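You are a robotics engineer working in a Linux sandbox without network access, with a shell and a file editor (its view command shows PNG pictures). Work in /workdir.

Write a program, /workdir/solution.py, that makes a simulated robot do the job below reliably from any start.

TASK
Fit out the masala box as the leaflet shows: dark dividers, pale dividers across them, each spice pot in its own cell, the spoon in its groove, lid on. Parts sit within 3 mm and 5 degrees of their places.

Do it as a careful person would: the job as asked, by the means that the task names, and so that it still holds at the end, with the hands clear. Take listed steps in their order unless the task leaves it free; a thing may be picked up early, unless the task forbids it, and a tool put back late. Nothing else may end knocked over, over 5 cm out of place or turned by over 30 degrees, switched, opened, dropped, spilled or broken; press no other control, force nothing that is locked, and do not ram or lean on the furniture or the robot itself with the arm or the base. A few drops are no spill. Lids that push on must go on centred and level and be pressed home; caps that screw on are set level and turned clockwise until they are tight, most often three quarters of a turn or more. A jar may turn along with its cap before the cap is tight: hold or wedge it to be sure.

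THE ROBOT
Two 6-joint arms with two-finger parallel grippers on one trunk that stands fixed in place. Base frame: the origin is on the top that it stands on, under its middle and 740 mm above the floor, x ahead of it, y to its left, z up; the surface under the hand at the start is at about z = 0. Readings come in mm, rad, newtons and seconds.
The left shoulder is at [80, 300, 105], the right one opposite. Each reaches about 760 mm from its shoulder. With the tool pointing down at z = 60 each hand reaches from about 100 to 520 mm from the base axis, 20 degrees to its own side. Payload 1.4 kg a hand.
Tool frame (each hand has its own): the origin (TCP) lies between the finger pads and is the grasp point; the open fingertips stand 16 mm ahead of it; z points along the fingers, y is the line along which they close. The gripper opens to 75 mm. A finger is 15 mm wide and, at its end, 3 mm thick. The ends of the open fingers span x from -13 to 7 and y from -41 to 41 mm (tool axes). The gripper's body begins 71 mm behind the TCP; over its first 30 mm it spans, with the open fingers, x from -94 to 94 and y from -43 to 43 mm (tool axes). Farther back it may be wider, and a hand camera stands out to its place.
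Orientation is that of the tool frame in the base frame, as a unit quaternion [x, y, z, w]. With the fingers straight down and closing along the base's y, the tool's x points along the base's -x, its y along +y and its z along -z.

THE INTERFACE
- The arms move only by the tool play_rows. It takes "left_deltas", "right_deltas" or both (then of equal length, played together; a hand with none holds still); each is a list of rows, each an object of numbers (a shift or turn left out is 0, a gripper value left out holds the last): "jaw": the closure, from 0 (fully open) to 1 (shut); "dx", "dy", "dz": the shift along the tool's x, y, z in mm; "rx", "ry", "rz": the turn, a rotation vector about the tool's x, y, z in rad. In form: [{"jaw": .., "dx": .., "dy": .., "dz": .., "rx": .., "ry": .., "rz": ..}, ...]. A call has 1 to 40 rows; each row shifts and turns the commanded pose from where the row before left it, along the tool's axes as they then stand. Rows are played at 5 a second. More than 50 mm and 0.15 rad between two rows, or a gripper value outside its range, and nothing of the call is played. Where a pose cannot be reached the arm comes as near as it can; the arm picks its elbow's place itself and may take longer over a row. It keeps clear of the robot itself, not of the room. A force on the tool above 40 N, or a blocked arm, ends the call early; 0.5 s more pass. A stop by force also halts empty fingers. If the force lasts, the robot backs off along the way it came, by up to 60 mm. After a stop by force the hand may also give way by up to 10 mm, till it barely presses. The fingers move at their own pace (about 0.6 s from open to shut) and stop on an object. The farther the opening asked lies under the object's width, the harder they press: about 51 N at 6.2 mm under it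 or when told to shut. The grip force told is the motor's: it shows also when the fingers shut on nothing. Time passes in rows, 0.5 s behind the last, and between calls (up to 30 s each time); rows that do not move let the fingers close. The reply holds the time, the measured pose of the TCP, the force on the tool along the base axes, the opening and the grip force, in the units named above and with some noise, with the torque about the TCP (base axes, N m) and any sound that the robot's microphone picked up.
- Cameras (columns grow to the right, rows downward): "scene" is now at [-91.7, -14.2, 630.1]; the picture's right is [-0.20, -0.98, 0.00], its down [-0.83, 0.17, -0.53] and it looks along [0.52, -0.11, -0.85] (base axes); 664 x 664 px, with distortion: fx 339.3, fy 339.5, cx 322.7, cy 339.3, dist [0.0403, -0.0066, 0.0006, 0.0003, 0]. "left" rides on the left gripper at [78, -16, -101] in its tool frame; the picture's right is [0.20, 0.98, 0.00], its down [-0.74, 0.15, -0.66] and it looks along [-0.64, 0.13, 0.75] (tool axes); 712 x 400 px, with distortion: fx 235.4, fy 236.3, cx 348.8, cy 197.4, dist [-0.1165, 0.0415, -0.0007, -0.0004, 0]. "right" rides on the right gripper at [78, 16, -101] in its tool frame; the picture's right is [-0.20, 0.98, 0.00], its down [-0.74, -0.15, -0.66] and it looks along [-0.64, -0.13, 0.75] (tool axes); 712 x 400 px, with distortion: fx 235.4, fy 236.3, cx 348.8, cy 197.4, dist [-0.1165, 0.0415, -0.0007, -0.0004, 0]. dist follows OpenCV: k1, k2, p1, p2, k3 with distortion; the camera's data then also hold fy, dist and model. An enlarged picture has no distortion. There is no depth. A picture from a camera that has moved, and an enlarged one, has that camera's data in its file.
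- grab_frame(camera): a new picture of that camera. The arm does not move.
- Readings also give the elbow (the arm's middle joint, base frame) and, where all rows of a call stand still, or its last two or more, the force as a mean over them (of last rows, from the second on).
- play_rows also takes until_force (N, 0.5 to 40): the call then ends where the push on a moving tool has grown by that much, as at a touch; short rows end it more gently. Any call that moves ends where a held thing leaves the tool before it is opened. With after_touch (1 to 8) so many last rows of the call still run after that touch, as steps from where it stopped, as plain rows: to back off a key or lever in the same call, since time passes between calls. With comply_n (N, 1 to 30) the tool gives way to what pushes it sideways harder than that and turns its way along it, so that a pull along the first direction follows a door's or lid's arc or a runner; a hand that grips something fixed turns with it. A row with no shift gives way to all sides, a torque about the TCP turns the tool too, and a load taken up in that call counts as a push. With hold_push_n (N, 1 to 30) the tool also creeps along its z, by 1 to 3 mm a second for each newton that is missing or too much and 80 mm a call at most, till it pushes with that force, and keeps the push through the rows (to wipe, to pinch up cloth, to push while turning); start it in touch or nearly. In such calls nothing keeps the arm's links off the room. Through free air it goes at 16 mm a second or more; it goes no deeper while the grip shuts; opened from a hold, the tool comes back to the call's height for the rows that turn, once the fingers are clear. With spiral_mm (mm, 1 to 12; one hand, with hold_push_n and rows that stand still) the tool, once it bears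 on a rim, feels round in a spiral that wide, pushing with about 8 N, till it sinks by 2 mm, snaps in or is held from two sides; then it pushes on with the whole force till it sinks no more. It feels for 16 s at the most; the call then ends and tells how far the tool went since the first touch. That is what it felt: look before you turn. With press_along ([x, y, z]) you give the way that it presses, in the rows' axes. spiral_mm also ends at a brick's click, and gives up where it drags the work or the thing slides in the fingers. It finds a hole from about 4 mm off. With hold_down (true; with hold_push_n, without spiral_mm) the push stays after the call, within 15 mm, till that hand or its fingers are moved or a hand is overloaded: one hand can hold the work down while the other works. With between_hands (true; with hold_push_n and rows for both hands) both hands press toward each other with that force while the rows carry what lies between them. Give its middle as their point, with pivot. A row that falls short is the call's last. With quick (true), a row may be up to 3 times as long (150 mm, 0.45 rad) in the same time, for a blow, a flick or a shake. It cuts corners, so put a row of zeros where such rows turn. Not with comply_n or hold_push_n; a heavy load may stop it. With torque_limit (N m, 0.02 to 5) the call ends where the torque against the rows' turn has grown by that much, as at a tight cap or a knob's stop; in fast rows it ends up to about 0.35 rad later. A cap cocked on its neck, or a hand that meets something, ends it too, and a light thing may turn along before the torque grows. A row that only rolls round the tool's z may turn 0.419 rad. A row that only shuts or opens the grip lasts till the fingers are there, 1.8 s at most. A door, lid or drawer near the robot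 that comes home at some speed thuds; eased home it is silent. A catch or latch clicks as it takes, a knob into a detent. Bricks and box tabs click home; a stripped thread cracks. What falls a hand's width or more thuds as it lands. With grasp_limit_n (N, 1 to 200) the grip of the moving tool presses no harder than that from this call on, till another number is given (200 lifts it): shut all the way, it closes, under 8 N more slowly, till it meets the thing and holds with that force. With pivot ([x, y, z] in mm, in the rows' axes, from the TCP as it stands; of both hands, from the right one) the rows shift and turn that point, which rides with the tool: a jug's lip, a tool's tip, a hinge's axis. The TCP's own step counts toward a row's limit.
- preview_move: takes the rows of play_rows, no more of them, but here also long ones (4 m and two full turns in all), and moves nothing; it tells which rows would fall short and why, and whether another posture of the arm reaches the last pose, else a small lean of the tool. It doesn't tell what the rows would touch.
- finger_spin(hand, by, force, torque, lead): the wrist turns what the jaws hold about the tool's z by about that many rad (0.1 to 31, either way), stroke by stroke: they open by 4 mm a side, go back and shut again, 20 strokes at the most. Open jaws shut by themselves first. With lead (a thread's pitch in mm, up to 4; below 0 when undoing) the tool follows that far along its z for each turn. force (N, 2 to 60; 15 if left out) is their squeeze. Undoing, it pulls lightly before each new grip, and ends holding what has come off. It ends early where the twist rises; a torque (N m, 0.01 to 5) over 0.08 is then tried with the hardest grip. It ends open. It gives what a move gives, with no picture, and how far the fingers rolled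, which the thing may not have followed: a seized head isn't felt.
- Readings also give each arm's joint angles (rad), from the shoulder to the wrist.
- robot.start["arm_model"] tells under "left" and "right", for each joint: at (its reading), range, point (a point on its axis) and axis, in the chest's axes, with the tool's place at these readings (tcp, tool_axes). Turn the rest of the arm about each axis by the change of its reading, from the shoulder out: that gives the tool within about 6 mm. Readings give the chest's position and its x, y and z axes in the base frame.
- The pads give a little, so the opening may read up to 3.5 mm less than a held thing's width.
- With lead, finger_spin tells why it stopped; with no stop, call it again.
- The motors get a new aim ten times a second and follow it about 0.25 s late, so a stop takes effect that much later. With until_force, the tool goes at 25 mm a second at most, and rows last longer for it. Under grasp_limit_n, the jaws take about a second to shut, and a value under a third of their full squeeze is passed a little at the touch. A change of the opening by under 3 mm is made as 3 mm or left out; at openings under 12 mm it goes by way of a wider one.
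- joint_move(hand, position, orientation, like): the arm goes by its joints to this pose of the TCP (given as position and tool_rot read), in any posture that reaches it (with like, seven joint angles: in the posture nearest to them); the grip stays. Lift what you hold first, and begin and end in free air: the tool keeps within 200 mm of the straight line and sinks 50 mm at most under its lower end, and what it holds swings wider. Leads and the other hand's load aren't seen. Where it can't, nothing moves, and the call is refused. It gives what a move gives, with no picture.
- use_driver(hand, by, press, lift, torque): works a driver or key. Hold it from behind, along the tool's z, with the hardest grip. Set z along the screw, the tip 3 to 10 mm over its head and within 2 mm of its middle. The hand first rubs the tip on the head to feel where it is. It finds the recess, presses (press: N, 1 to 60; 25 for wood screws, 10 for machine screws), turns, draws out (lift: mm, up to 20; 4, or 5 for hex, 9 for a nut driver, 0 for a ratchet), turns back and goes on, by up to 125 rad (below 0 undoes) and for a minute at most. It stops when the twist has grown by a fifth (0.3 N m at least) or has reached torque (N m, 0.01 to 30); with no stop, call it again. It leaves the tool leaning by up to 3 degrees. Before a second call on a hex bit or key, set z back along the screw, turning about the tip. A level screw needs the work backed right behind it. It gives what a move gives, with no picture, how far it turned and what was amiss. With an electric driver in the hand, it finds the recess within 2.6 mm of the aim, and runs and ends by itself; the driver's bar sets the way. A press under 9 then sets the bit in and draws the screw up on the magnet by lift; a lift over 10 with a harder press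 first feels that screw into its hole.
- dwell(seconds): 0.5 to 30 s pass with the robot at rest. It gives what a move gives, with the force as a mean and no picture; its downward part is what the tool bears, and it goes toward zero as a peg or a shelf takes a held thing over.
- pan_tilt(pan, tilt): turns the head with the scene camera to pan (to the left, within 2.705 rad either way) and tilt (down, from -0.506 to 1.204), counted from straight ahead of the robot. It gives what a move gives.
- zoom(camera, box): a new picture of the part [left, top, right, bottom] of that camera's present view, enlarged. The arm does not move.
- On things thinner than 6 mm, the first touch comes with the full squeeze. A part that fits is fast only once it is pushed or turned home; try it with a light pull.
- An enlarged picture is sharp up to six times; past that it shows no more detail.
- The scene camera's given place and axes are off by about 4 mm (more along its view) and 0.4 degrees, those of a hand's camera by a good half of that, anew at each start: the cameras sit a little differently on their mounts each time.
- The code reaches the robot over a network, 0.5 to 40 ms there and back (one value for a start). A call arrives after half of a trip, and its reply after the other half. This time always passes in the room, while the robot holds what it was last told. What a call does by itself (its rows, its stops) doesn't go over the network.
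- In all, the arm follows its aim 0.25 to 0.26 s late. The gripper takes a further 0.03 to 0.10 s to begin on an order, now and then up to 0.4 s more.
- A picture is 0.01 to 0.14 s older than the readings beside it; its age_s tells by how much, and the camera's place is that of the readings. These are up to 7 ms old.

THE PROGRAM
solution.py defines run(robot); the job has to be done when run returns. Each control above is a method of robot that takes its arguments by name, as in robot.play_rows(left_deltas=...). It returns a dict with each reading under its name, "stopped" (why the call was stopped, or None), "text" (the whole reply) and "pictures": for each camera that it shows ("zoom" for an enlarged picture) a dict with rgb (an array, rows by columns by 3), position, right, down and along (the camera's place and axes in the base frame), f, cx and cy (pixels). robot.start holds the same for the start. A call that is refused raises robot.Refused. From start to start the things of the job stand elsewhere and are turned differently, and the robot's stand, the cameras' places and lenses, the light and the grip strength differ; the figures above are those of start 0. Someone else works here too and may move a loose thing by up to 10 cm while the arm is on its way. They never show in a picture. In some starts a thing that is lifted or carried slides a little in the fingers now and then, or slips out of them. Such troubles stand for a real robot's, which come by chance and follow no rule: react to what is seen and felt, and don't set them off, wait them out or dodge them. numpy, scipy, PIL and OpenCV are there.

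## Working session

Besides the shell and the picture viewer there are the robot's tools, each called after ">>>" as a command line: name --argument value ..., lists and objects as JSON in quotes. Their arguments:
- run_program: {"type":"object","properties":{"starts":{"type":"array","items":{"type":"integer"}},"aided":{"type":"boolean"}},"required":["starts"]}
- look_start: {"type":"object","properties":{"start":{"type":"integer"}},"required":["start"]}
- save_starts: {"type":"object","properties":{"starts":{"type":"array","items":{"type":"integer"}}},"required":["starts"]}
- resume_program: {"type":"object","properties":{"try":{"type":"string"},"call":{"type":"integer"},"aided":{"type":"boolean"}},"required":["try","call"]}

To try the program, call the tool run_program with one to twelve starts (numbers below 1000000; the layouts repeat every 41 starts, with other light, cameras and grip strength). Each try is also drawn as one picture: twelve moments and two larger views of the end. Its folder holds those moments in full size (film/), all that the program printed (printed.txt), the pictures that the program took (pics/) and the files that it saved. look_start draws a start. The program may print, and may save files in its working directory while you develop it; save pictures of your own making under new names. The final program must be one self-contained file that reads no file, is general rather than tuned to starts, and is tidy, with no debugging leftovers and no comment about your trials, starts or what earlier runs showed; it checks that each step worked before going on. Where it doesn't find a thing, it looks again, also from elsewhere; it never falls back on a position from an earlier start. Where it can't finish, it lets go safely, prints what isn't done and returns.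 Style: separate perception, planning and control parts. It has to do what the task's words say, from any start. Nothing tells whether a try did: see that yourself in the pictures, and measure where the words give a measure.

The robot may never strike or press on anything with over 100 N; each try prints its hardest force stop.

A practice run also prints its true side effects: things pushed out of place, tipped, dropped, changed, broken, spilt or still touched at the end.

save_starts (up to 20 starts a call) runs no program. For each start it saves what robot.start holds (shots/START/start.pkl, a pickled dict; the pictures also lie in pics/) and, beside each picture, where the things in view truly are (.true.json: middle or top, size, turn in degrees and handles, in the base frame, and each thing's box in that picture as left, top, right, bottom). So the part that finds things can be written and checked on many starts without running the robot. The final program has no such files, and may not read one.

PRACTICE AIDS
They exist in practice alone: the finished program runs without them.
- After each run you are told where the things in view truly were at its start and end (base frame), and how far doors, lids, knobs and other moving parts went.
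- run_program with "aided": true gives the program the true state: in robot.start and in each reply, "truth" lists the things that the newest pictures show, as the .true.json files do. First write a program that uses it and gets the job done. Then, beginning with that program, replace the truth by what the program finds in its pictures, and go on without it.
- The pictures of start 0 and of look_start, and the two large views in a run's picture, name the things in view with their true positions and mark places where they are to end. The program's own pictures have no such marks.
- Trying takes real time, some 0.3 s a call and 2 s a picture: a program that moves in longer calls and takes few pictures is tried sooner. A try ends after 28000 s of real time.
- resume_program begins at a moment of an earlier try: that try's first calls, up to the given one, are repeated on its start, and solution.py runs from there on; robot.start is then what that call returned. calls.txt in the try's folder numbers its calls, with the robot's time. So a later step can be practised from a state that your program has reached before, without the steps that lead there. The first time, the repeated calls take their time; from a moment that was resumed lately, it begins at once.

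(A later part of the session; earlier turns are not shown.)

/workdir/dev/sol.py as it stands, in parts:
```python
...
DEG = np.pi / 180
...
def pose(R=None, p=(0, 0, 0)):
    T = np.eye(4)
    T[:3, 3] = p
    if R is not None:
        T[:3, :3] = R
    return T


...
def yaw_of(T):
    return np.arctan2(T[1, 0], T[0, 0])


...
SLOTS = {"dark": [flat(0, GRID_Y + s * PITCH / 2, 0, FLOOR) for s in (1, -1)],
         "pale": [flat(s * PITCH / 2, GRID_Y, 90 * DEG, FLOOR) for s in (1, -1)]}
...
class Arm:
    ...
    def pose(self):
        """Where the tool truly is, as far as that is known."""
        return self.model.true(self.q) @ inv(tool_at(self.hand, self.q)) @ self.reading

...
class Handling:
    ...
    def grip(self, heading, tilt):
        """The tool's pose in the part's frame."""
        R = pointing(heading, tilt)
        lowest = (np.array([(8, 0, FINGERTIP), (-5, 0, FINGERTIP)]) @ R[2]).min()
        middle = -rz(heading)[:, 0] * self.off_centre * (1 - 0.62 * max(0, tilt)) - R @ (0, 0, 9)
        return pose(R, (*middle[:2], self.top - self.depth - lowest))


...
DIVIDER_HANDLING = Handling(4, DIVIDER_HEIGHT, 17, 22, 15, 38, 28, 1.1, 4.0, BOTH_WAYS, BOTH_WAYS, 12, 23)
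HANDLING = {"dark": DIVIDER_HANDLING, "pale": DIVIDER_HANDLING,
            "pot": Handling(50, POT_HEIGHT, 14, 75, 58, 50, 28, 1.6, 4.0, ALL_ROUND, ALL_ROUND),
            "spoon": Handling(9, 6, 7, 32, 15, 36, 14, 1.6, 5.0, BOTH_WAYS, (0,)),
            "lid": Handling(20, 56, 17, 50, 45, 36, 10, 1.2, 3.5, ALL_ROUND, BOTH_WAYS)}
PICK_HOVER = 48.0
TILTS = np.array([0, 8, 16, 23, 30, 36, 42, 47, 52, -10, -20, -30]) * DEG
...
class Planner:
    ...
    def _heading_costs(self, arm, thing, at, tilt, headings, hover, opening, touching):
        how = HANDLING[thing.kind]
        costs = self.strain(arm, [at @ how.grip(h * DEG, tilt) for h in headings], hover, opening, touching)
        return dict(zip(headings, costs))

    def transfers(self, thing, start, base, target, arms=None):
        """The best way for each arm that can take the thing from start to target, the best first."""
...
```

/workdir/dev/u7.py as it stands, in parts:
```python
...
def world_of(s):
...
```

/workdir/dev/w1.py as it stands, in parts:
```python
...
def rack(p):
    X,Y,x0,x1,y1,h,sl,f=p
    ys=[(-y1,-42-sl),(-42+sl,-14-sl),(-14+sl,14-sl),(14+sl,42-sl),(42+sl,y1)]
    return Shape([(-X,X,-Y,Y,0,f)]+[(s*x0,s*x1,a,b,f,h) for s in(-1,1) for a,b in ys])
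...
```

```bash
cd /workdir/dev/s; cat 80_job.py; cat ../hook.py
```

```text
# ======================================================================================
# The job
# ======================================================================================

class Job:
    # Sideways offsets for one try after another at putting a thing in, in units of its play.
    NUDGES = ((0, 0), (0, 0), (0.9, 0), (-0.9, 0), (0, 0.9), (0, -0.9))
    ATTEMPTS, ROUNDS = 5, 3

    def __init__(self, robot):
        self.world = World()
        self.arms = {hand: Arm(hand, robot.start, self.world.estimate) for hand in HANDS}
        self.eyes = Eyes(robot, self.arms, self.world)
        self.planner = Planner(self.world, self.arms)
        self.hands = Hands(robot, self.arms, self.planner)
        self.troubled = False

    # ---- getting to know the table ----

    def prepare(self):
        for arm in self.arms.values():
            self.eyes.calibrate_mount(arm.camera)
        self.eyes.survey(self.eyes.picture(self.eyes.scene))
        self.search(self.world.things)

    def park(self):
        for arm in sorted(self.arms.values(), key=lambda arm: arm.pose[2, 3]):
            if self.world.load(arm):
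                self.hands.travel(arm, self.planner.aside(arm))
            elif not arm.parked:
                self.hands.travel(arm, arm.park)

    def visit(self, arm, stances, most):
        """Takes an empty hand to so many of these stances as it can reach, and yields at each."""
        for q in stances:
            if most and self.hands.can_reach(arm, q):
                self.hands.travel(arm, q, FULL_OPENING)
                most -= 1
                yield

    def lookouts(self, things):
        """Brings one camera after another to look for these things, and yields it."""
        self.park()
        for pan in (0, 0.4, -0.4):
            self.eyes.turn_head(pan)
            yield self.eyes.scene
        if not any(self.world.load(arm) for arm in self.arms.values()):
            last_seen = [thing.last_seen[:3, 3] for thing in things if not thing.known and thing.last_seen is not None]
            for arm, point in self.planner.sweep(last_seen):
                for _ in self.visit(arm, self.planner.viewpoints(arm, point), 1):
                    yield arm.camera

    def search(self, things):
        """Looks round until these things are known. Returns those that were not found."""
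        if not all(thing.known for thing in things):
            for camera in self.lookouts(things):
                self.eyes.survey(self.eyes.picture(camera))
                if all(thing.known for thing in things):
                    break
        return [thing for thing in things if not thing.known]

    def take_stock(self):
        """Checks from afar that all that stands on the table is still where it was, and looks for what is not."""
        self.park()
        self.eyes.turn_head()
        whole = self.eyes.picture(self.eyes.scene)
        for thing in self.world.standing():
            if self.eyes.shown(whole, thing) > 0.7 and self.eyes.locate(self.eyes.look(whole.source, thing), thing) is None:
                log(f'   gone {thing.name}')
                thing.lose()
        self.eyes.survey(whole)
        self.troubled = False

    def calibrate(self, arm):
        if not arm.calibrated:
            done = 0
            for _ in self.visit(arm, self.planner.viewpoints(arm, self.world.box.pose[:3, 3]), 5):
                done += self.eyes.calibrate_arm(arm.camera)
                if done == 3:
                    break
            arm.calibrated = True

    def sight(self, arm, stand, view=None, nudged=0.2):
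        """Where the hand's camera sees a thing that stands on the table and may have been nudged."""
        stand.nudged(nudged)
        seen = self.eyes.locate(view or self.eyes.look(arm.camera, stand), stand)
        if seen is None:
            stand.lose()
            raise Trouble(f"the {stand.name} is not where it was")
        return seen

    # ---- taking ----

    def choose(self, thing, target):
        """The planner's best transfer among those that the robot says it can make."""
        for _ in range(20):
            transfer = self.planner.next_transfer(thing, self.world.box, target)
            arm, hover = transfer.arm, HANDLING[thing.kind].hover + 10
            if not arm.calibrated:
                self.calibrate(arm)
            elif not self.hands.can_work(arm, thing.pose @ transfer.grip, PICK_HOVER):
                self.planner.bar(arm, thing.pose @ transfer.grip)
            elif not self.hands.can_work(arm, transfer.goal @ transfer.grip, hover):
                self.planner.bar(arm, transfer.goal @ transfer.grip)
            else:
                return transfer
        raise Trouble(f"no arm can get at the {thing.name}")

    def take(self, thing, transfer):
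        arm, how = transfer.arm, HANDLING[thing.kind]
        stand, place = (thing, np.eye(4)) if thing.base is None else (thing.base, thing.place)
        self.hands.travel_to(arm, raised(thing.pose @ transfer.grip, PICK_HOVER), approach_opening(thing))
        at = self.sight(arm, stand) @ place
        self.hands.go(arm, raised(at @ transfer.grip, how.depth + 10))
        at = self.sight(arm, stand) @ place
        self.hands.settle(arm, raised(at @ transfer.grip, how.depth + 10), 1.5, 6, 1.5)
        if self.hands.go(arm, at @ transfer.grip, 10) or arm.pose[2, 3] - (at @ transfer.grip)[2, 3] > 8:
            self.planner.bar(arm, at @ transfer.grip)
            raise Trouble(f"the fingers do not get down to the {thing.name}")
        self.hands.settle(arm, at @ transfer.grip, 1.5, 1.8, 1.5, 3)
        self.hands.jaws(arm, 0)
        if abs(arm.opening - how.width + 1) > 3:
            self.hands.jaws(arm, approach_opening(thing))
            raise Trouble(f"the fingers missed the {thing.name}")
        if thing.kind != "pot":
            at = self.sight(arm, stand, self.eyes.picture(arm.camera), 1.5) @ place
        stand.nudged(1.0)
        thing.gripped = centred(thing, inv(arm.pose) @ at)
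        thing.put(arm, thing.gripped)
        self.hands.go(arm, raised(arm.pose, PICK_HOVER), 12)
        self.check_grip(arm)

    def lost_grip(self, arm):
        """Whether the hand's load has slipped out; it is then no longer known."""
        thing = self.world.load(arm)
        lost = thing is not None and arm.opening < 0.45 * HANDLING[thing.kind].width
        if lost:
            thing.lose()
        return lost

    def check_grip(self, arm):
        if self.lost_grip(arm):
            raise Trouble(f"the load slipped out of the {arm.hand} hand")

    # ---- setting down ----

    def measure(self, thing, transfer, nudged=0.2):
        """Finds how the thing sits in the hand; returns its place as the hand's camera sees that."""
        arm = transfer.arm
        self.check_grip(arm)
        view = self.eyes.picture(arm.camera)
        self.eyes.in_hand(view, thing)
        return self.sight(arm, transfer.base, view, nudged) @ transfer.target

    def line_up(self, thing, transfer, offset, play, tries=3):
        """Holds the thing at about this offset from its place; returns that place as the hand sees it."""
        for attempt in range(tries + 1):
            goal = self.measure(thing, transfer)
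            beside, over = misfit(thing, thing.pose, goal @ offset)
            level = lean_of(inv(goal) @ thing.pose) < (2 if thing.kind in ("pot", "spoon") else 0.9) * DEG
            log(f'   line {v6(inv(goal) @ thing.pose)} beside {beside:.1f}')
            if attempt == tries or beside < play and level and -4 < over < 5:
                return goal
            spare = np.clip(over, -2, 3) if attempt else 0
            self.hands.go(transfer.arm, goal @ offset @ shift(z=spare) @ inv(thing.place))

    def sink(self, thing, transfer, goal, height, limit):
        """Lowers the thing to this height over the goal, wiggling it if it stays above the limit.

        Returns its place as the hand then sees it, or None if it did not come down.
        """
        arm = transfer.arm
        home = self.hands.aim_for(arm, goal @ shift(z=(inv(goal) @ thing.pose)[2, 3]) @ inv(thing.place))
        down = raised(home, height - (inv(goal) @ thing.pose)[2, 3])
        self.hands.play(arm, straight(home, down, 3.0) + [down])
        for wiggles in (1, 2, 0):
            goal = self.measure(thing, transfer, 1.0)
            over = misfit(thing, thing.pose, goal)[1]
            log(f'   sink to {height}: over {over:.1f} limit {limit} off {v6(inv(goal) @ thing.pose)} F {arm.force}')
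            if over < limit or not wiggles:
                return goal if over < limit else None
            back = goal @ inv(grounded(inv(goal) @ thing.pose)) @ inv(goal)
            turn = 0 if thing.kind == "pot" else 0.4 * DEG * wiggles
            self.hands.wiggle(arm, raised(back @ arm.aim, -1.5), thing.place, 0.8 + 0.5 * wiggles, turn)

    def centre(self, thing, transfer, goal):
        """Slides a thing that has room in its place to the middle of it."""
        for _ in range(3):
            off = grounded(inv(goal) @ thing.pose)
            log(f'   centre {v6(inv(goal) @ thing.pose)}')
            if np.hypot(*off[:2, 3]) < 1.3:
                return
            aim = raised(pose(None, -goal[:3, :3] @ off[:3, 3]) @ transfer.arm.aim, 0.7)
            self.hands.play(transfer.arm, [aim, aim])
            goal = self.measure(thing, transfer, 0.5)

    def insert(self, thing, transfer):
        arm, how = transfer.arm, HANDLING[thing.kind]
        if how.hover > how.entry + 12:
            goal = self.line_up(thing, transfer, shift(z=how.hover + 8), 4, 2)
            self.hands.go(arm, goal @ shift(z=how.entry + 6) @ inv(thing.place), 8)
        for nudge in self.NUDGES:
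            aside = shift(*np.multiply(nudge, how.play))
            goal = self.line_up(thing, transfer, aside @ shift(z=how.entry + 6), how.play)
            above = arm.aim
            goal = self.sink(thing, transfer, goal @ aside, how.entry - 7, how.entry - 2)
            if goal is not None:
                goal = self.sink(thing, transfer, goal, -3, how.seated)
            if goal is not None:
                if thing.kind in ("pot", "spoon"):
                    self.centre(thing, transfer, goal)
                return
            self.hands.play(arm, straight(arm.aim, above, 6) + [above])
        raise Trouble(f"the {thing.name} does not go in")

    def set_down(self, thing, transfer):
        arm, how = transfer.arm, HANDLING[thing.kind]
        self.hands.travel_to(arm, raised(transfer.goal @ inv(thing.place), how.hover + 10))
        if transfer.base is None:
            self.hands.go(arm, raised(transfer.goal @ inv(thing.place), 12))
            self.hands.go(arm, raised(transfer.goal @ inv(thing.place), -3), 4)
        else:
            thing.haunts.append((transfer.base, transfer.target))
            self.insert(thing, transfer)
        self.check_grip(arm)
        self.hands.jaws(arm, how.release)
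        if transfer.base is None:
            thing.stand(transfer.target, 3.0)
        else:
            thing.put(transfer.base, transfer.target)
        self.hands.go(arm, raised(arm.pose, PICK_HOVER), 12)
        if transfer.base is not None:
            self.inspect(arm, thing)

    def inspect(self, arm, thing):
        """Measures how a thing lies in the box."""
        view = self.eyes.picture(arm.camera)
        box = self.sight(arm, self.world.box, view, 1.0)
        seen = self.eyes.in_base(view, thing, box @ thing.place)
        if seen is None:
            thing.lose()
            raise Trouble(f"the {thing.name} does not show in its place")
        log(f'   inspect {thing.name} {v6(inv(box @ thing.place) @ seen)}')
        thing.put(self.world.box, inv(box) @ seen)

    def review(self, things):
        """Measures from afar, with the hands out of the way, how these things lie in the box."""
        self.park()
        self.eyes.turn_head()
        view = self.eyes.look(self.eyes.scene, self.world.box)
        box = self.eyes.locate(view, self.world.box)
        for thing in things:
            if box is not None and thing.base is self.world.box:
                seen = self.eyes.in_base(view, thing, box @ thing.place)
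                if seen is not None:
                    log(f'   review {thing.name} {v6(inv(box @ thing.place) @ seen)}')
                    thing.put(self.world.box, inv(box) @ seen)

    # ---- the whole of it ----

    def back_off(self):
        """Lifts the hands clear of the things, wherever a trouble has left them."""
        for arm in self.arms.values():
            self.lost_grip(arm)
            if arm.pose[2, 3] < 100:
                self.hands.play(arm, straight(arm.aim, raised(arm.aim, 100 - arm.pose[2, 3]), 12))

    def bring(self, thing, target):
        """Brings one part to its place in the box, starting afresh after each trouble."""
        box, transfer = self.world.box, None
        for _ in range(self.ATTEMPTS):
            try:
                if self.troubled:
                    self.take_stock()
                if self.search([box, thing]) or in_place(thing, box, target):
                    break
                if not isinstance(thing.base, Arm):
                    transfer = self.choose(thing, target)
                    self.take(thing, transfer)
                self.set_down(thing, transfer)
            except Trouble:
                self.troubled = True
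                self.back_off()
        if isinstance(thing.base, Arm):
            raise Trouble(f"the {thing.name} could not be set down")

    def complete(self, placings):
        """Brings each part to its target. One that fails is tried again after the others."""
        box = self.world.box
        for _ in range(self.ROUNDS):
            left = [(thing, target) for thing, target in placings if not in_place(thing, box, target)]
            if not left:
                return
            for thing, target in left:
                checkpoint(self, thing.name)
                self.bring(thing, target)
            self.review([thing for thing, _ in placings])
        if not all(in_place(thing, box, target, within=3.0) for thing, target in placings):
            raise Trouble("not all parts could be brought to their places")

    def fit_out(self):
        world = self.world
        for kind, slots in SLOTS.items():
            self.complete(self.planner.pairing([divider for divider in world.dividers if divider.kind == kind], slots))
        self.complete([(world.pots[colour], cell) for colour, cell in CELLS.items()])
        self.complete([(world.spoon, GROOVE)])
        self.complete([(world.lid, LID_ON)])


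def run(robot):
    job = Job(robot)
    job.prepare()
    job.fit_out()
    job.park()


# ---------------------------------- development harness ----------------------------------
import pickle, io, base64, time, traceback, sys, zlib
np.set_printoptions(precision=1, suppress=True, linewidth=200)
_LOG = []; _N = [0]; _JOB = [None]; _FITN = [0]; _SAVEFITS = [True]; _TRUTH = [None]
def log(*a):
    s = ' '.join(str(x) for x in a); _LOG.append(s)
def say(*a):
    log(*a); print(*a)
def v6(T):
    return np.r_[T[:3, 3], rotvec(T[:3, :3]) / DEG]
def xyz(T): return np.r_[T[:3, 3], yaw_of(T) / DEG, lean_of(T) / DEG]
_REC = []; _FITS = []; _PICN = [2]
_LAST = {}
def _watch(tr):
    for t in tr:
        if 'divider' in t['name'] and 'rack' not in t['name']: continue
        o = _LAST.get(t['name']); _LAST[t['name']] = t
        held = _JOB[0] is not None and any(isinstance(x.base, Arm) and x.name.split()[0 if x.kind == 'pot' else -1] in t['name'].split() for x in _JOB[0].world.things)
        if o and not held and (np.linalg.norm(np.subtract(o['centre'], t['centre'])) > 9 or abs(o['tilt'] - t['tilt']) > 8): log(f"   TRUTH {t['name']} {o['centre']} -> {t['centre']} yaw {o['yaw']}->{t['yaw']} tilt {t['tilt']}")
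class Proxy:
    def __init__(s, r): s._r = r; s.start = r.start; s.Refused = r.Refused
    def __getattr__(s, name):
        f = getattr(s._r, name)
        def call(**k):
            _N[0] += 1
            try: r = f(**k)
            except s._r.Refused as e:
                log(f'#{_N[0]} {name} REFUSED {e}'); raise
            if r.get('truth'): _watch(r['truth']); _TRUTH[0] = r['truth']
            o = f"#{_N[0]} t={r.get('clock', 0):.1f} {name} "
            if name == 'play_rows':
                h = 'left' if 'left_deltas' in k else 'right'; rows = k[h + '_deltas']
                o += f"{h[0]} n={len(rows)} jaw={[round(x['jaw'],2) for x in rows if 'jaw' in x]} {dict((a,b) for a,b in k.items() if 'deltas' not in a) or ''} p={np.array(r[h+'_position'])} F={np.array(r[h+'_ft_force'])} op={r[h+'_opening']} g={r[h+'_grasp_force']}"
            elif name in ('zoom', 'grab_frame'): o += str(list(k.values()))
            if name == 'preview_move':
                log(o + ('ok' if 'fall short' not in r['text'] else 'NO ' + r['text'][:150])); _REC.append((_N[0], name, k, r)); return r
            if r.get('stopped'): o += ' STOPPED ' + str(r['stopped'])
            t = r.get('text', '')
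            extra = [l for l in t.split('\n') if l and not any(l.startswith(p) for p in ('left_', 'right_', 'clock', 'chest', 'head pan', 'left joints allow', 'right joints allow'))]
            if name not in ('zoom', 'grab_frame') and extra: o += ' TXT ' + ' | '.join(extra)[:400]
            log(o)
            for p in r.get('pictures', {}).values(): _PICN[0] += 1; p['idx'] = _PICN[0]
            _REC.append((_N[0], name, k, {a: b for a, b in r.items() if a not in ('pictures', 'arm_model')}))
            return r
        return call
_fit_init = Fit.__init__
_NAMES = {id(v): k for k, v in list(globals().items()) if isinstance(v, Shape)}
def _fit(s, views, parts, guess, cov, others=(), starts=120):
    _fit_init(s, views, parts, guess, cov, others, starts); _FITN[0] += 1
    nm = _NAMES.get(id(parts[0][0]), 'fing') + (f'+{len(parts)-1}' if len(parts) > 1 else '')
    log(f'   fit{_FITN[0]} {nm} sc={s.score:.2f} n={s.count} moved={v6(inv(guess) @ s.pose)} at={xyz(s.pose)}')
    if len(parts) == 1 and _JOB[0] is not None:
        t = [t for t in _JOB[0].world.things if t.shape is parts[0][0] and isinstance(t.base, Arm)]
        b = truth('wooden masala box')
        if t and b and _JOB[0].world.box.known:
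            c = apply(s.pose, (0, 0, parts[0][0].bounds[:, 2].mean())); key = t[0].name.split()[0] if t[0].kind != 'lid' else 'lid'
            tt = min(truth(key) or [None], key=lambda x: x and np.linalg.norm(np.subtract(x['centre'], c)))
            if tt: _LOG[-1] += f" err(rel box)={c - _JOB[0].world.box.pose[:3, 3] - (np.subtract(tt['centre'], b[0]['centre']) + (0, 0, 17))} tilt {tt['tilt']}"
    _FITS.append(dict(n=_FITN[0], call=_N[0], name=nm, views=[(v.idx, v.camera.copy(), cv2.imencode('.png', v.covered)[1].tobytes(), v.tc) for v in views],
        parts=[(_NAMES.get(id(a)), T) for a, T in parts], others=[(_NAMES.get(id(a)), T) for a, T in s.others], guess=guess, cov=cov, starts=starts, pose=s.pose, score=s.score, count=s.count, truth=_TRUTH[0]))
_vinit = View.__init__
def _vi(s, picture, camera, tc=None): _vinit(s, picture, camera, tc); s.idx = picture.get('idx', 2); s.tc = tc
View.__init__ = _vi
Fit.__init__ = _fit
def _trace(cls, name):
    f = getattr(cls, name)
    def g(s, *a, **k):
        log(f'>> {name} ' + ' '.join(getattr(x, 'name', getattr(x, 'hand', '')) if not isinstance(x, Transfer) else f'[{x.arm.hand} tilt {np.degrees(np.arcsin(-x.grip[2,0])):.0f} cost {x.cost:.1f}]' for x in a))
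        return f(s, *a, **k)
    setattr(cls, name, g)
for _n, _f in list(vars(Job).items()):
    if callable(_f) and not _n.startswith('_') and _n not in ('measure', 'sight', 'check_grip', 'lost_grip', 'sink', 'search', 'line_up', 'lookouts', 'centre', 'visit', 'complete'): _trace(Job, _n)
_jinit = Job.__init__
def _ji(s, r): _JOB[0] = s; _jinit(s, r)
Job.__init__ = _ji
_tinit = Trouble.__init__
def _tr(s, *a): log('!! TROUBLE', *a); _tinit(s, *a)
Trouble.__init__ = _tr
_SH = {k: v for k, v in list(globals().items()) if isinstance(v, Shape)}
class _P(pickle.Pickler):
    def persistent_id(s, o):
        if isinstance(o, Proxy): return 'robot'
        if isinstance(o, Shape): return _NAMES.get(id(o))
        if isinstance(o, (View, Fit)): return 'none'
        if isinstance(o, type) and o.__module__ == Job.__module__: return 'cls:' + o.__name__
class _U(pickle.Unpickler):
    def persistent_load(s, i):
        if i == 'robot': return s.robot
        if i == 'none': return None
        return globals()[i[4:]] if i.startswith('cls:') else _SH[i]
def checkpoint(job, tag=''):
    b = io.BytesIO(); _P(b).dump(job); open(f'state_{_N[0]}.bin', 'wb').write(b.getvalue()); log(f'== checkpoint call {_N[0]} {tag}')
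def restore(robot, text, n):
    u = _U(io.BytesIO(zlib.decompress(base64.b64decode(text)))); u.robot = robot; _N[0] = n; _JOB[0] = u.load(); return _JOB[0]
def truth(name):
    return [t for t in (_TRUTH[0] or []) if name in t['name']]
_run = run
def run(robot):
    t0 = time.time(); r = Proxy(robot)
    try: globals().get('experiment', _run)(r)
    except BaseException: log(traceback.format_exc()); print(traceback.format_exc().split("\n")[-2][:100])
    for t in _TRUTH[0] or []: log('END', t['name'], t['centre'], t['yaw'], t['tilt'])
    open('log.txt', 'w').write('\n'.join(_LOG) + '\n'); pickle.dump(_REC, open('rec.pkl', 'wb')); pickle.dump(_FITS, open('fits.pkl', 'wb'))
    pickle.dump({a: b for a, b in robot.start.items() if a != 'pictures'}, open('start.pkl', 'wb'))
    print(f'calls {_N[0]} real {time.time() - t0:.0f}s')
_HELD = {}
def _held(tr):
    J = _JOB[0]
    if J is None: return
    for x in J.world.things:
        if isinstance(x.base, Arm):
            key = x.name.split()[0] if x.kind != 'lid' else 'lid'
            c = apply(x.pose, (0, 0, x.shape.bounds[:, 2].mean()))
            tt = min([t for t in tr if key in t['name'].split() and 'rest' not in t['name']] or [None], key=lambda t: t and np.linalg.norm(np.subtract(t['centre'], c)))
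            if tt:
                p = apply(inv(x.base.pose), tt['centre']); o = _HELD.get(x); _HELD[x] = p
                if o is not None and np.linalg.norm(p - o) > 3: log(f"   HELD {x.name} moved {p - o} tilt {tt['tilt']} z {tt['centre'][2]}")
        else: _HELD.pop(x, None)
_take0 = Hands._take
def _take1(s, reply):
    r = _take0(s, reply)
    if reply.get('truth'): _held(reply['truth'])
    return r
Hands._take = _take1
```

```bash
cd /workdir/runs/021_start16; n=$(grep -n "checkpoint call 343" log.txt | cut -d: -f1); sed -n "$n,+75p" log.txt | cut -c1-230; grep -n "checkpoint call 229" log.txt
```

```text
== checkpoint call 343 green pot
>> bring green pot 
>> choose green pot 
#344 t=0.0 preview_move ok
#345 t=0.0 preview_move ok
>> take green pot [right tilt 16 cost 2.5]
#346 t=0.0 preview_move ok
#347 t=313.9 play_rows r n=34 jaw=[0.0]  p=[ 196.3 -481.8   94.2] F=[0.3 1.1 0.7] op=74.9 g=0.0
#348 t=0.0 zoom ['right', [180, 12, 480, 180]]
   fit249 POT sc=0.77 n=265 moved=[-1.5 -1.1  0.4 -0.9  0.4 -0. ] at=[ 193.3 -481.4    0.4   -0.     1. ]
#349 t=315.2 play_rows r n=3 jaw=[]  p=[ 192.7 -482.    69.6] F=[ 0.3 -0.5  0.6] op=74.9 g=0.0
#350 t=0.0 zoom ['right', [178, 24, 495, 203]]
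   fit250 POT sc=0.76 n=264 moved=[-0.8 -1.1  0.8 -1.   0.5 -0. ] at=[ 193.6 -481.5    0.8    0.     1.1]
#351 t=316.7 play_rows r n=4 jaw=[]  p=[ 193.7 -482.5   47.4] F=[-1.2 -0.6  0.5] op=74.9 g=0.0
#352 t=318.2 play_rows r n=1 jaw=[1.0]  p=[ 193.8 -482.6   47.3] F=[-0.1  0.3  0.5] op=48.3 g=50.0
#353 t=319.9 play_rows r n=6 jaw=[]  p=[ 193.3 -481.5   90.3] F=[-0.1 -0.2 -1.3] op=48.3 g=50.1
>> set_down green pot [right tilt 16 cost 2.5]
#354 t=0.0 preview_move ok
#355 t=321.8 play_rows r n=32 jaw=[]  p=[ 265.9 -463.3  112.8] F=[-2.   0.9  0. ] op=0.0 g=34.6 STOPPED stopped in row 8 (right hand): the held thing left the tool; the commanded pose is now the measured one TXT stopped in row 8 (
   HELD green pot moved [ 10.6 -27.8  60.9] tilt 90 z 25.0
!! TROUBLE stopped in row 8 (right hand): the held thing left the tool; the commanded pose is now the measured one
>> back_off 
>> take_stock 
>> park 
#356 t=322.6 joint_move 
#357 t=0.0 preview_move ok
#358 t=329.4 play_rows r n=31 jaw=[]  p=[ 317.1 -297.7  505.3] F=[ 0.5 -3.8 -6.9] op=0.0 g=34.4
#359 t=0.0 grab_frame ['scene']
#360 t=0.0 zoom ['scene', [251, 213, 376, 338]]
   fit251 BOX+6 sc=0.66 n=1500 moved=[-0.5 -0.5  1.2  0.1 -0.  -0. ] at=[393.3 -85.8   1.2 -87.3   0.1]
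#361 t=0.0 zoom ['scene', [356, 204, 491, 339]]
   fit252 LID sc=0.73 n=1096 moved=[ 1.6 -0.9  2.1 -0.   0.  -0. ] at=[ 339.2 -354.     2.1  169.8    0. ]
#362 t=0.0 zoom ['scene', [184, 230, 294, 341]]
   fit253 RACK sc=0.78 n=495 moved=[ 0.3  0.1 -0.3 -0.  -0.1  0. ] at=[403.1  99.1  -0.3  -5.4   0.1]
#363 t=0.0 zoom ['scene', [277, 284, 387, 395]]
   fit254 SPOON_REST+1 sc=0.67 n=474 moved=[-0.  -0.1  0.3  0.   0.  -0. ] at=[199.4 -99.6   0.3 -96.6   0. ]
#364 t=0.0 zoom ['scene', [142, 315, 253, 425]]
   fit255 POT sc=0.74 n=273 moved=[ 0.9  0.7 -2.  -0.   0.  -0. ] at=[181.  204.3  -2.   -0.    0. ]
#365 t=0.0 zoom ['scene', [91, 224, 202, 335]]
   fit256 POT sc=0.75 n=275 moved=[ 1.4  0.8 -1.6 -0.   0.  -0. ] at=[454.1 322.   -1.6  -0.1   0. ]
#366 t=0.0 zoom ['scene', [323, 301, 434, 412]]
   fit257 POT sc=0.74 n=273 moved=[ 0.5 -0.4 -1.4  0.   0.  -0. ] at=[ 131.3 -189.1   -1.4   -0.     0. ]
#367 t=0.0 zoom ['scene', [214, 285, 325, 396]]
   fit258 POT sc=0.75 n=273 moved=[ 0.9  0.1 -1.8  0.  -0.  -0. ] at=[221.3  42.5  -1.8  -0.    0. ]
#368 t=0.0 zoom ['scene', [271, 316, 381, 426]]
   fit259 POT sc=0.71 n=270 moved=[ 0.6 -0.2 -1.6 -0.  -0.  -0. ] at=[121.3 -67.2  -1.6  -0.    0.1]
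#369 t=0.0 zoom ['scene', [134, 230, 245, 341]]
   fit260 POT sc=0.76 n=274 moved=[ 1.4  0.6 -1.7 -0.1  0.  -0. ] at=[415.9 219.1  -1.7  -0.    0.1]
#370 t=0.0 zoom ['scene', [0, 353, 132, 486]]
   fit261 POT sc=0.12 n=188 moved=[-0.9 -2.  -0.3 -0.  -0.   0. ] at=[144.1 531.   -0.3   0.    0. ]
#371 t=0.0 zoom ['scene', [315, 241, 447, 374]]
   fit262 POT sc=0.17 n=274 moved=[-8.7 -6.4 -0.1 -0.1 -0.  -0.1] at=[ 247.3 -238.4   -0.1   -0.1    0.1]
#372 t=0.0 zoom ['scene', [522, 237, 655, 370]]
   fit263 POT sc=0.09 n=194 moved=[-2.2 -2.5  0.2  0.  -0.  -0.1] at=[ 163.8 -720.5    0.2   -0.1    0. ]
#373 t=0.0 zoom ['scene', [259, 279, 392, 412]]
   fit264 POT sc=0.16 n=254 moved=[-6.3  1.2  0.2  0.  -0.  -0. ] at=[174.7 -77.8   0.2  -0.    0. ]
#374 t=0.0 zoom ['scene', [0, 496, 132, 629]]
   fit265 POT sc=0.12 n=273 moved=[-4.9 -3.9 -0.3 -0.   0.   0.1] at=[-99.9 469.1  -0.3   0.1   0. ]
#375 t=0.0 zoom ['scene', [332, 241, 465, 374]]
   fit266 POT sc=0.14 n=274 moved=[-4.2  1.2 -0.3 -0.   0.  -0. ] at=[ 242.8 -272.8   -0.3   -0.     0. ]
>> park 
#376 t=0.0 grab_frame ['scene']
#377 t=0.0 zoom ['scene', [0, 353, 132, 486]]
   fit267 POT sc=0.12 n=187 moved=[-0.9 -0.9 -0.2 -0.  -0.   0. ] at=[144.1 532.1  -0.2   0.    0. ]
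#378 t=0.0 zoom ['scene', [315, 241, 447, 374]]
   fit268 POT sc=0.17 n=273 moved=[-8.6 -6.9 -0.2 -0.   0.  -0.2] at=[ 247.4 -238.9   -0.2   -0.2    0. ]
#379 t=0.0 zoom ['scene', [522, 237, 655, 370]]
   fit269 POT sc=0.09 n=196 moved=[-1.9 -2.4  0.3  0.   0.  -0.1] at=[ 164.1 -720.4    0.3   -0.1    0. ]
#380 t=0.0 zoom ['scene', [259, 279, 392, 412]]
   fit270 POT sc=0.15 n=254 moved=[-6.8 -1.9 -0.  -0.  -0.  -0. ] at=[174.2 -80.9  -0.   -0.    0. ]
#381 t=0.0 zoom ['scene', [0, 496, 132, 629]]
   fit271 POT sc=0.12 n=273 moved=[-4.8 -3.2  0.  -0.   0.   0.1] at=[-99.8 469.8   0.    0.1   0. ]
#382 t=0.0 zoom ['scene', [332, 241, 465, 374]]
   fit272 POT sc=0.14 n=274 moved=[-5.3  3.7 -0.2  0.  -0.  -0. ] at=[ 241.7 -270.3   -0.2   -0.     0. ]
#383 t=337.8 pan_tilt 
#384 t=0.0 grab_frame ['scene']
484:== checkpoint call 229 yellow pot
```

```bash
cd /workdir/dev; python3 p1.py 021 | tail -30; for d in ../runs/021_start*; do echo $d $(grep -c "^#" $d/log.txt) $(grep "^#" $d/log.txt | tail -1 | cut -c1-20) $(cat $d/printed.txt | tr '\n' ' '); done
```

```text
first held | last held | inspect | final (away, side, z)
mean [ 0.81  0.64  0.32  0.94  0.53  0.2   0.87  0.67 -0.04 -0.79 -0.6 ]
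sd   [0.67 0.68 0.5  0.63 0.64 0.39 0.64 0.65 0.23 0.85 1.02]
max  [2.55 2.2  1.8  2.21 2.39 1.   2.04 2.51 0.69 2.89 3.3 ]
yellow  [ 0.6  0.7  0.1  0.8  0.5  0.3  0.7  0.5 -0.2 -0.5 -0.6] [0.8 0.8 0.8]
red     [ 0.9  0.7  0.2  0.9  0.7  0.1  0.8  0.8 -0.1 -0.6 -0.5] [0.7 0.7 0.5]
green   [ 0.9  0.8  0.1  1.1  0.7  0.1  0.8  0.7 -0.1 -0.8 -0.6] [0.7 0.7 0.9]
black   [ 1.2  0.5  0.2  1.1  0.5  0.1  1.   0.6 -0.  -1.  -0.6] [0.8 0.5 0.6]
white   [ 0.7  0.5  0.6  1.   0.5  0.1  0.6  0.8  0.  -1.1 -0.6] [0.3 0.5 0.6]
brown   [ 1.   0.5  0.3  1.   0.5  0.2  1.1  0.8  0.  -1.  -0.7] [0.8 0.6 0.3]
orange  [ 0.6  0.7  0.4  0.6  0.6  0.2  0.8  0.7 -0.  -0.5 -0.7] [0.6 0.6 0.7]
pink    [ 0.5  0.6  0.6  0.9  0.4  0.2  0.9  0.5  0.  -0.7 -0.3] [0.3 0.5 0.5]
beige   [ 0.9  0.7  0.5  1.1  0.5  0.5  1.1  0.7  0.1 -0.9 -0.8] [0.5 0.6 0.6]
-40 4 30 [ 0.3  0.8  0.2  0.5  0.6  0.2  0.5  0.8 -0.1 -0.6 -0.7] [0.5 0.5 0.6]
4 12 18 [ 1.   0.6  0.3  1.2  0.4  0.   1.   0.6 -0.1 -0.8 -0.6] [0.6 0.5 0.5]
12 20 25 [ 1.1  0.3  0.4  1.1  0.3  0.3  1.1  0.4 -0.  -0.9 -0.2] [0.6 0.6 0.7]
20 60 28 [ 1.   0.8  0.5  1.1  0.7  0.3  1.   0.8  0.1 -0.9 -0.9] [0.7 0.6 0.5]
../runs/021_start16 1108 #1108 t=0.0 zoom ['s <run_path>.Trouble: not all parts could be brought to their places calls 1108 real 1340s
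../runs/021_start17 653 #653 t=0.0 zoom ['sc calls 653 real 838s
../runs/021_start18 666 #666 t=0.0 zoom ['sc calls 666 real 864s
../runs/021_start19 646 #646 t=0.0 zoom ['sc calls 646 real 835s
../runs/021_start20 701 #701 t=0.0 zoom ['sc calls 701 real 853s
../runs/021_start21 283 #283 t=0.0 zoom ['sc <run_path>.Trouble: not all parts could be brought to their places calls 283 real 304s
../runs/021_start22 633 #633 t=0.0 zoom ['sc calls 633 real 796s
../runs/021_start23 593 #593 t=0.0 zoom ['sc calls 593 real 765s
../runs/021_start24 771 #771 t=0.0 zoom ['sc calls 771 real 949s
../runs/021_start25 751 #751 t=0.0 zoom ['sc calls 751 real 945s
../runs/021_start26 610 #610 t=0.0 zoom ['sc calls 610 real 768s
../runs/021_start27 705 #705 t=0.0 zoom ['sc calls 705 real 853s
```

```bash
cd /workdir/dev; cat p1.py | head -40; cat u7.py; python3 u7.py 21; grep -n ">> \|TROUBLE\|NO " ../runs/021_start21/log.txt | head -40 | cut -c1-200
```

```text
from rp import *
# per pot placing: errors of held and released estimates against truth, in the tool-heading frame
def placings(run):
    F=fits(run);L=open(rdir(run)+'/log.txt').read().split('\n');out=[];cur=None;import re
    for l in L:
        if l.startswith('>> insert') and 'pot' in l: cur=dict(name=l.split()[2],run=run,held=[],insp=[],box=None,tilt=int(re.search(r'tilt (\S+)',l)[1]),state='held',gr=None)
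        elif cur is None: continue
        elif l.startswith('>> inspect'): cur['state']='insp'
        elif l.startswith('   fit'):
            n=int(l.split()[0][3:]);f=F[n]
            if f['name']=='POT': cur[cur['state']].append(n)
            elif f['name'].startswith('BOX'): cur.setdefault('boxes',{}).setdefault(f['call'],n)
        elif l.startswith('   inspect'): out.append(cur);cur=None
        elif l.startswith('!!'): cur=None
    return out
def err(run,p,n,T=None,Bp=None):
    F=fits(run);f=F[n];b=F[p['boxes'].get(f['call']) or p['boxes'][min(p['boxes'],key=lambda c:abs(c-f['call']))]]
    tp=[t for t in f['truth'] if t['name'].startswith(p['name'])and 'pot' in t['name']];tb=[t for t in f['truth'] if t['name']=='wooden masala box']
    if not tp or not tb: return None,None
    T=f['pose'] if T is None else T
    rel=apply(inv(b['pose']),apply(T,(0,0,21)));Rb=rz(yaw_of(b['pose']));true=Rb.T@(np.array(tp[0]['centre'])-tb[0]['centre']+(0,0,17))
    cam=f['views'][0][1][:3,3];w=T[:3,3]-cam;H=rz(np.arctan2(w[1],w[0])).T@Rb
    return H@(rel-true),H@(true-apply(CELLS[p['name']],(0,0,21)))
if __name__=='__main__':
    P=sum((placings(r) for r in sorted(glob.glob(f'/workdir/runs/{sys.argv[1]}*'))),[]);R=[]
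    for p in P:
        a,b,c=err(p['run'],p,p['held'][0]),err(p['run'],p,p['held'][-2]),err(p['run'],p,p['insp'][0])
        if all(x[0] is not None for x in(a,b,c)): R.append((p['name'],p['tilt'],np.r_[a[0],b[0],c[0],c[1][:2]]))
    E=np.array([r[2] for r in R]);np.set_printoptions(precision=2)
    print('first held | last held | inspect | final (away, side, z)');print('mean',E.mean(0));print('sd  ',E.std(0));print('max ',np.abs(E).max(0))
    np.set_printoptions(precision=1)
    for c in CELLS: e=np.array([r[2] for r in R if r[0]==c]);print(f'{c:7}',e.mean(0),e.std(0)[[0,3,6]])
    for lo,hi in((-40,4),(4,12),(12,20),(20,60)): e=np.array([r[2] for r in R if lo<r[1]<=hi]);print(lo,hi,len(e),e.mean(0),e.std(0)[[0,3,6]])
from tt import *
# feasibility of all transfers on the true layouts
def truth(s):
    T={}
    for c in ['scene','left','right']:
        for t in json.load(open(f'../shots/{s}/pics/000_{c}.true.json'))['things']: T[(t['name'],tuple(t['centre']))]=t
    return list(T.values())
class R: pass
def world_of(s):
    st=pickle.load(open(f'../shots/{s}/start.pkl','rb'));r=R();r.start=st
    W=World();arms={h:Arm(h,st,W.estimate) for h in HANDS};E=Eyes(r,arms,W);tr=truth(s)
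    for t in tr:
        n=t['name'];X=flat(*t['centre'][:2],t['yaw']*DEG)
        if 'pot' in n: W.pots[n.split()[0]].put(None,X)
        elif n.startswith('wooden masala'): W.box.put(None,X)
        elif 'lid' in n: W.lid.put(None,X)
        elif n.startswith('little wooden'): W.rest.put(None,X)
    d=[t for t in tr if t['name'] in('dark divider','pale divider')]
    if len(d)==4:
        c=np.mean([t['centre'] for t in d],0);X=flat(*c[:2],d[0]['yaw']*DEG)
        if apply(inv(X),[t for t in d if 'dark' in t['name']][0]['centre'])[1]<0: X=X@flat(0,0,np.pi)
        W.rack.put(None,X)
    E._search(E._view(E.scene,st['pictures']['scene']),W.leaflet,E.brightness)
    return W,arms,E
if __name__=='__main__':
  for s in [int(a) for a in sys.argv[1:]] or range(40):
    W,arms,E=world_of(s);P=Planner(W,arms);t0=time.time();o=f'{s}: '+('' if W.leaflet.known else 'NOLEAF ')+' '.join('%.0f'%P.clearance(a,[(tool_at(a.hand,a.park),a.park)],75)[0] for a in arms.values())+' | '
    jobs=[(d,SLOTS[d.kind][i%2]) for i,d in enumerate(W.dividers)]+[(W.pots[c],CELLS[c]) for c in CELLS]+[(W.spoon,GROOVE),(W.lid,LID_ON)]
    for th,tg in jobs:
        if not th.known: o+='? ';continue
        for k in range(3):
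            try: t=P.next_transfer(th,W.box,tg)
            except Trouble: o+='XXX';break
            o+=f"{t.arm.hand[0]}{np.degrees(np.arcsin(-t.grip[2,0])):.0f}"+(f"({t.cost:.0f})" if t.cost>9 else '')
            th.put(t.base,t.target)
            if t.base is not None: break
            o+='>'
        th.put(W.box,tg);o+=' '
    print(o,'%.0fs'%(time.time()-t0),flush=True)
21: 134 134 | XXX l30 r30 r23 r-20 r16 r16 l23 l30 r16 r8 l23 l30 r0 r8  2s
1:>> prepare 
57:>> park 
71:>> fit_out 
73:>> bring dark divider 
74:>> choose dark divider 
75:>> calibrate left
93:>> take dark divider [left tilt 30 cost 3.3]
111:>> set_down dark divider [left tilt 30 cost 3.3]
114:>> insert dark divider [left tilt 30 cost 3.3]
160:>> inspect left dark divider
166:>> bring dark divider 
167:>> choose dark divider 
168:!! TROUBLE no arm can bring the dark divider to its place
169:>> back_off 
171:>> take_stock 
172:>> park 
202:>> choose dark divider 
203:!! TROUBLE no arm can bring the dark divider to its place
204:>> back_off 
205:>> take_stock 
206:>> park 
234:>> choose dark divider 
235:!! TROUBLE no arm can bring the dark divider to its place
236:>> back_off 
237:>> take_stock 
238:>> park 
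266:>> choose dark divider 
267:!! TROUBLE no arm can bring the dark divider to its place
268:>> back_off 
269:>> take_stock 
270:>> park 
298:>> choose dark divider 
299:!! TROUBLE no arm can bring the dark divider to its place
300:>> back_off 
301:>> review 
302:>> park 
308:>> bring dark divider 
309:>> take_stock 
310:>> park 
338:>> choose dark divider 
```

```bash
cd /workdir; ls runs/021_start21 runs/021_start21/film; ls shots | wc -l
```

```text
runs/021_start21:
calls.txt
film
film.png
fits.pkl
log.txt
pics
printed.txt
rec.pkl
solution.py
start.pkl
state_141.bin
state_212.bin
state_32.bin
state_81.bin

runs/021_start21/film:
00_0s.png
01_11s.png
02_24s.png
03_39s.png
04_57s.png
05_69s.png
06_81s.png
07_83s.png
08_87s.png
09_91s.png
10_94s.png
11_97s.png
40
```

View /workdir/shots/21/pics/000_scene.png

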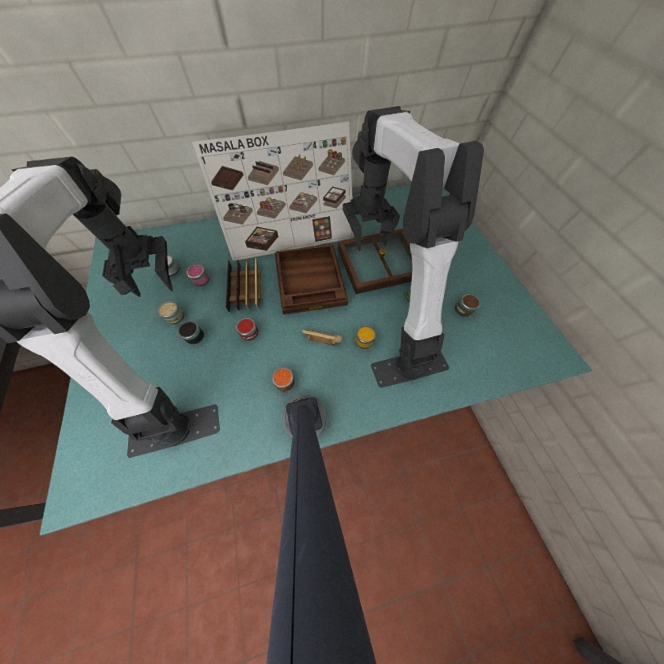

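```bash
cd /workdir/dev; cat > u10.py <<'E'
from u7 import *
np.set_printoptions(precision=1,suppress=True,linewidth=200)
for s in [int(a) for a in sys.argv[1:]]:
    W,arms,E=world_of(s);P=Planner(W,arms)
    print(s,'box',W.box.pose[:2,3],yaw_of(W.box.pose)/DEG,'rack',W.rack.pose[:2,3],yaw_of(W.rack.pose)/DEG)
    how=HANDLING['dark']
    for d in W.dividers:
      for a in arms.values():
        print(d.name,d.place[1,3],a.hand,'pick',[np.array(list(P._heading_costs(a,d,d.pose,t,how.grips,PICK_HOVER,22,(d,d.base)).values())).min().round(0) for t in TILTS])
    for k in SLOTS:
      for sl in SLOTS[k]:
       for a in arms.values():
        print(k,sl[:2,3],a.hand,'place',[np.array(list(P._heading_costs(a,W.dividers[0],W.box.pose@sl,t,how.grips,how.hover+10,15,(W.dividers[0],W.box)).values())).min().round(0) for t in TILTS])
E
python3 u10.py 21 | sed 's/np.float64//g;s/[(),]//g;s/\.0//g'
```

```text
21 box [ 411. -112.] -95 rack [435.  92.] -8
dark divider 42 left pick [1 0 0 0 0 1 inf inf inf inf inf inf]
dark divider 42 right pick [inf inf inf inf inf inf inf inf 4 inf inf inf]
dark divider 14 left pick [2 0 0 0 0 5 inf inf inf inf inf inf]
dark divider 14 right pick [inf inf inf inf inf inf 5 inf inf inf inf inf]
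pale divider -14 left pick [3 0 0 0 0 5 inf inf inf inf inf inf]
pale divider -14 right pick [inf inf inf inf 1 5 inf inf inf inf inf inf]
pale divider -42 left pick [inf 0 0 0 0 1 6 inf inf inf inf inf]
pale divider -42 right pick [inf inf inf 1 1 5 inf inf inf inf inf inf]
dark [ 0. 45.] left place [inf inf inf inf inf inf 7 inf inf inf inf inf]
dark [ 0. 45.] right place [2 1 1 1 1 1 inf inf inf 3 2 3]
dark [  0. -13.] left place [inf inf inf inf 1 1 6 inf inf inf inf inf]
dark [  0. -13.] right place [0 0 1 1 1 1 inf inf inf 2 4 5]
pale [29. 16.] left place [inf inf inf inf inf inf inf inf inf inf inf inf]
pale [29. 16.] right place [0 0 0 0 0 1 inf inf inf inf inf inf]
pale [-29.  16.] left place [inf inf inf 4 1 1 inf inf inf inf inf inf]
pale [-29.  16.] right place [2 0 0 0 1 1 inf inf inf inf inf inf]
```

```bash
cd /workdir/dev; cat tt.py; cat > u11.py <<'E'
from u7 import *
import dataclasses
from multiprocessing import Pool
np.set_printoptions(precision=1,suppress=True,linewidth=200)
def best(P,W,kind):
    ds=[d for d in W.dividers if d.kind==kind];c={}
    for d in ds:
        for j,sl in enumerate(SLOTS[kind]):
            o=P.transfers(d,d.pose,W.box,sl);c[d,j]=(o[0].cost,o[0].arm.hand[0],np.degrees(np.arcsin(-o[0].grip[2,0]))) if o else (999,'x',0)
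    return min(([c[ds[0],0],c[ds[1],1]],[c[ds[0],1],c[ds[1],0]]),key=lambda p:p[0][0]+p[1][0])
def one(s):
    W,arms,E=world_of(s);P=Planner(W,arms);o=f'{s}: box {W.box.pose[:2,3]} {yaw_of(W.box.pose)/DEG:.0f} rack {W.rack.pose[:2,3]} {yaw_of(W.rack.pose)/DEG:.0f} ';bad=False
    for kind in SLOTS:
        for oc in (12,70):
            HANDLING[kind]=dataclasses.replace(DIVIDER_HANDLING,off_centre=oc,depth=17 if oc==12 else 14)
            r=best(P,W,kind);o+=f' |{kind[0]}{oc} '+' '.join(f'{h}{t:.0f}({c:.0f})' for c,h,t in r);bad|=max(c for c,_,_ in r)>2.5 and oc==12
    return o if bad else f'{s} ok'
with Pool(8) as p: print('\n'.join(x for x in p.map(one,range(40)) if not x.endswith('ok')))
E
nproc; OMP_NUM_THREADS=1 python3 u11.py
```

```text
import pickle,time,sys,json
from sol import *
np.set_printoptions(precision=2,suppress=True,linewidth=170)
def gam(im,g=0.6): return (255*(im/255.)**g).astype(np.uint8)
def save(n,im): cv2.imwrite(n,im[:,:,::-1])
def logs(run):
    L=pickle.load(open(run+'/e.pkl','rb'));o=[]
    for e in L[1:]:
        for c,p in e[1].get('pictures',{}).items():
            o.append(dict(p=p,cam=e[1].get('cam',c),tag=e[0],read=e[3],truth=e[1].get('truth')))
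    return L[0][1],o
def reading(r,h): return pose(Rotation.from_quat(r[h+'_tool_rot']).as_matrix(),r[h+'_position'])
def draw(fit,k=0,sc=1,col=(0,255,0),im=None):
    v=fit.views[k]
    if im is None:
        im=gam(np.clip(np.exp(v.logs)-8,0,255));im[v.covered>0]//=2
        im=cv2.resize(im,None,fx=sc,fy=sc,interpolation=cv2.INTER_CUBIC)
    for p in fit._edges(v,3000)[1]: cv2.circle(im,tuple((((p+.5)*sc-.5)*16).astype(int)),12,col,-1,cv2.LINE_AA,4)
    return im
def tile(ims,n,size=None):
    H=max(i.shape[0] for i in ims);W=max(i.shape[1] for i in ims);o=np.zeros((H*((len(ims)+n-1)//n),W*n,3),np.uint8)
    for k,i in enumerate(ims): o[k//n*H:k//n*H+i.shape[0],k%n*W:k%n*W+i.shape[1]]=i
    return o if size is None else cv2.resize(o,None,fx=size,fy=size,interpolation=cv2.INTER_AREA)
def xyz(T): return np.r_[T[:3,3],yaw_of(T)/DEG,lean_of(T)/DEG]
2
0: box [ 369. -158.] -91 rack [448.   56.5] 9  |d12 l30(4) r23(2) |d70 l23(1) r23(1) |p12 r23(1) r23(1) |p70 r23(1) r23(1)
3: box [413. -97.] -98 rack [423.5  89. ] -2  |d12 l23(1) r30(6) |d70 l23(1) r23(2) |p12 l23(1) r23(1) |p70 l23(1) r23(1)
8: box [428. -52.] -93 rack [427.5 119. ] -2  |d12 l36(11) l23(1) |d70 l30(4) l23(1) |p12 l23(1) r23(4) |p70 l23(1) l23(2)
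9: box [388.  72.] -93 rack [419.5 244. ] -2  |d12 l23(4) l23(1) |d70 l23(1) l23(1) |p12 l23(1) l23(1) |p70 l23(1) l23(1)
10: box [ 397. -135.] -83 rack [453.5  71.5] -7  |d12 l36(6) l30(3) |d70 l30(3) l23(1) |p12 r30(3) r23(1) |p70 r23(1) r23(1)
12: box [383.  56.] -131 rack [522.  200.5] -53  |d12 l23(4) l23(2) |d70 l16(7) l23(2) |p12 l23(1) l23(1) |p70 l23(1) l23(1)
13: box [ 393. -168.] -91 rack [438.  54.] 3  |d12 r30(4) r23(1) |d70 r23(2) r23(2) |p12 r23(1) r23(1) |p70 r23(1) r23(1)
14: box [420. -82.] -84 rack [336.5 150.8] -13  |d12 l30(4) l23(1) |d70 l23(1) l23(1) |p12 l23(1) r23(3) |p70 l23(1) r23(3)
16: box [397. -89.] -87 rack [405.8  91.2] -5  |d12 l30(3) l23(1) |d70 l23(1) l23(1) |p12 l23(1) r23(1) |p70 l23(1) r23(1)
21: box [ 411. -112.] -95 rack [435.  92.] -8  |d12 l30(3) x0(999) |d70 l36(7) l23(1) |p12 l30(3) r23(1) |p70 l23(1) r23(1)
22: box [ 421. -132.] -89 rack [446.8  40.2] -7  |d12 l30(3) r30(4) |d70 l23(1) r23(2) |p12 r23(1) r23(1) |p70 r23(1) r23(1)
23: box [395. -93.] -88 rack [432.8 114. ] 1  |d12 l30(3) l23(1) |d70 l23(1) l23(1) |p12 l23(1) r23(2) |p70 l23(1) r23(1)
30: box [417. -50.] -100 rack [442.8 142. ] -7  |d12 l36(6) l23(1) |d70 l30(4) l23(1) |p12 l23(1) l23(1) |p70 l23(1) l23(1)
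31: box [ 386. -128.] -89 rack [443.   71.2] 8  |d12 l23(1) r30(4) |d70 l23(1) r23(1) |p12 r23(1) r23(1) |p70 r23(1) r23(1)
33: box [408. -56.] -98 rack [422.5 192. ] 2  |d12 l30(5) l23(1) |d70 l23(3) l23(1) |p12 l23(1) l23(1) |p70 l23(1) l23(1)
```

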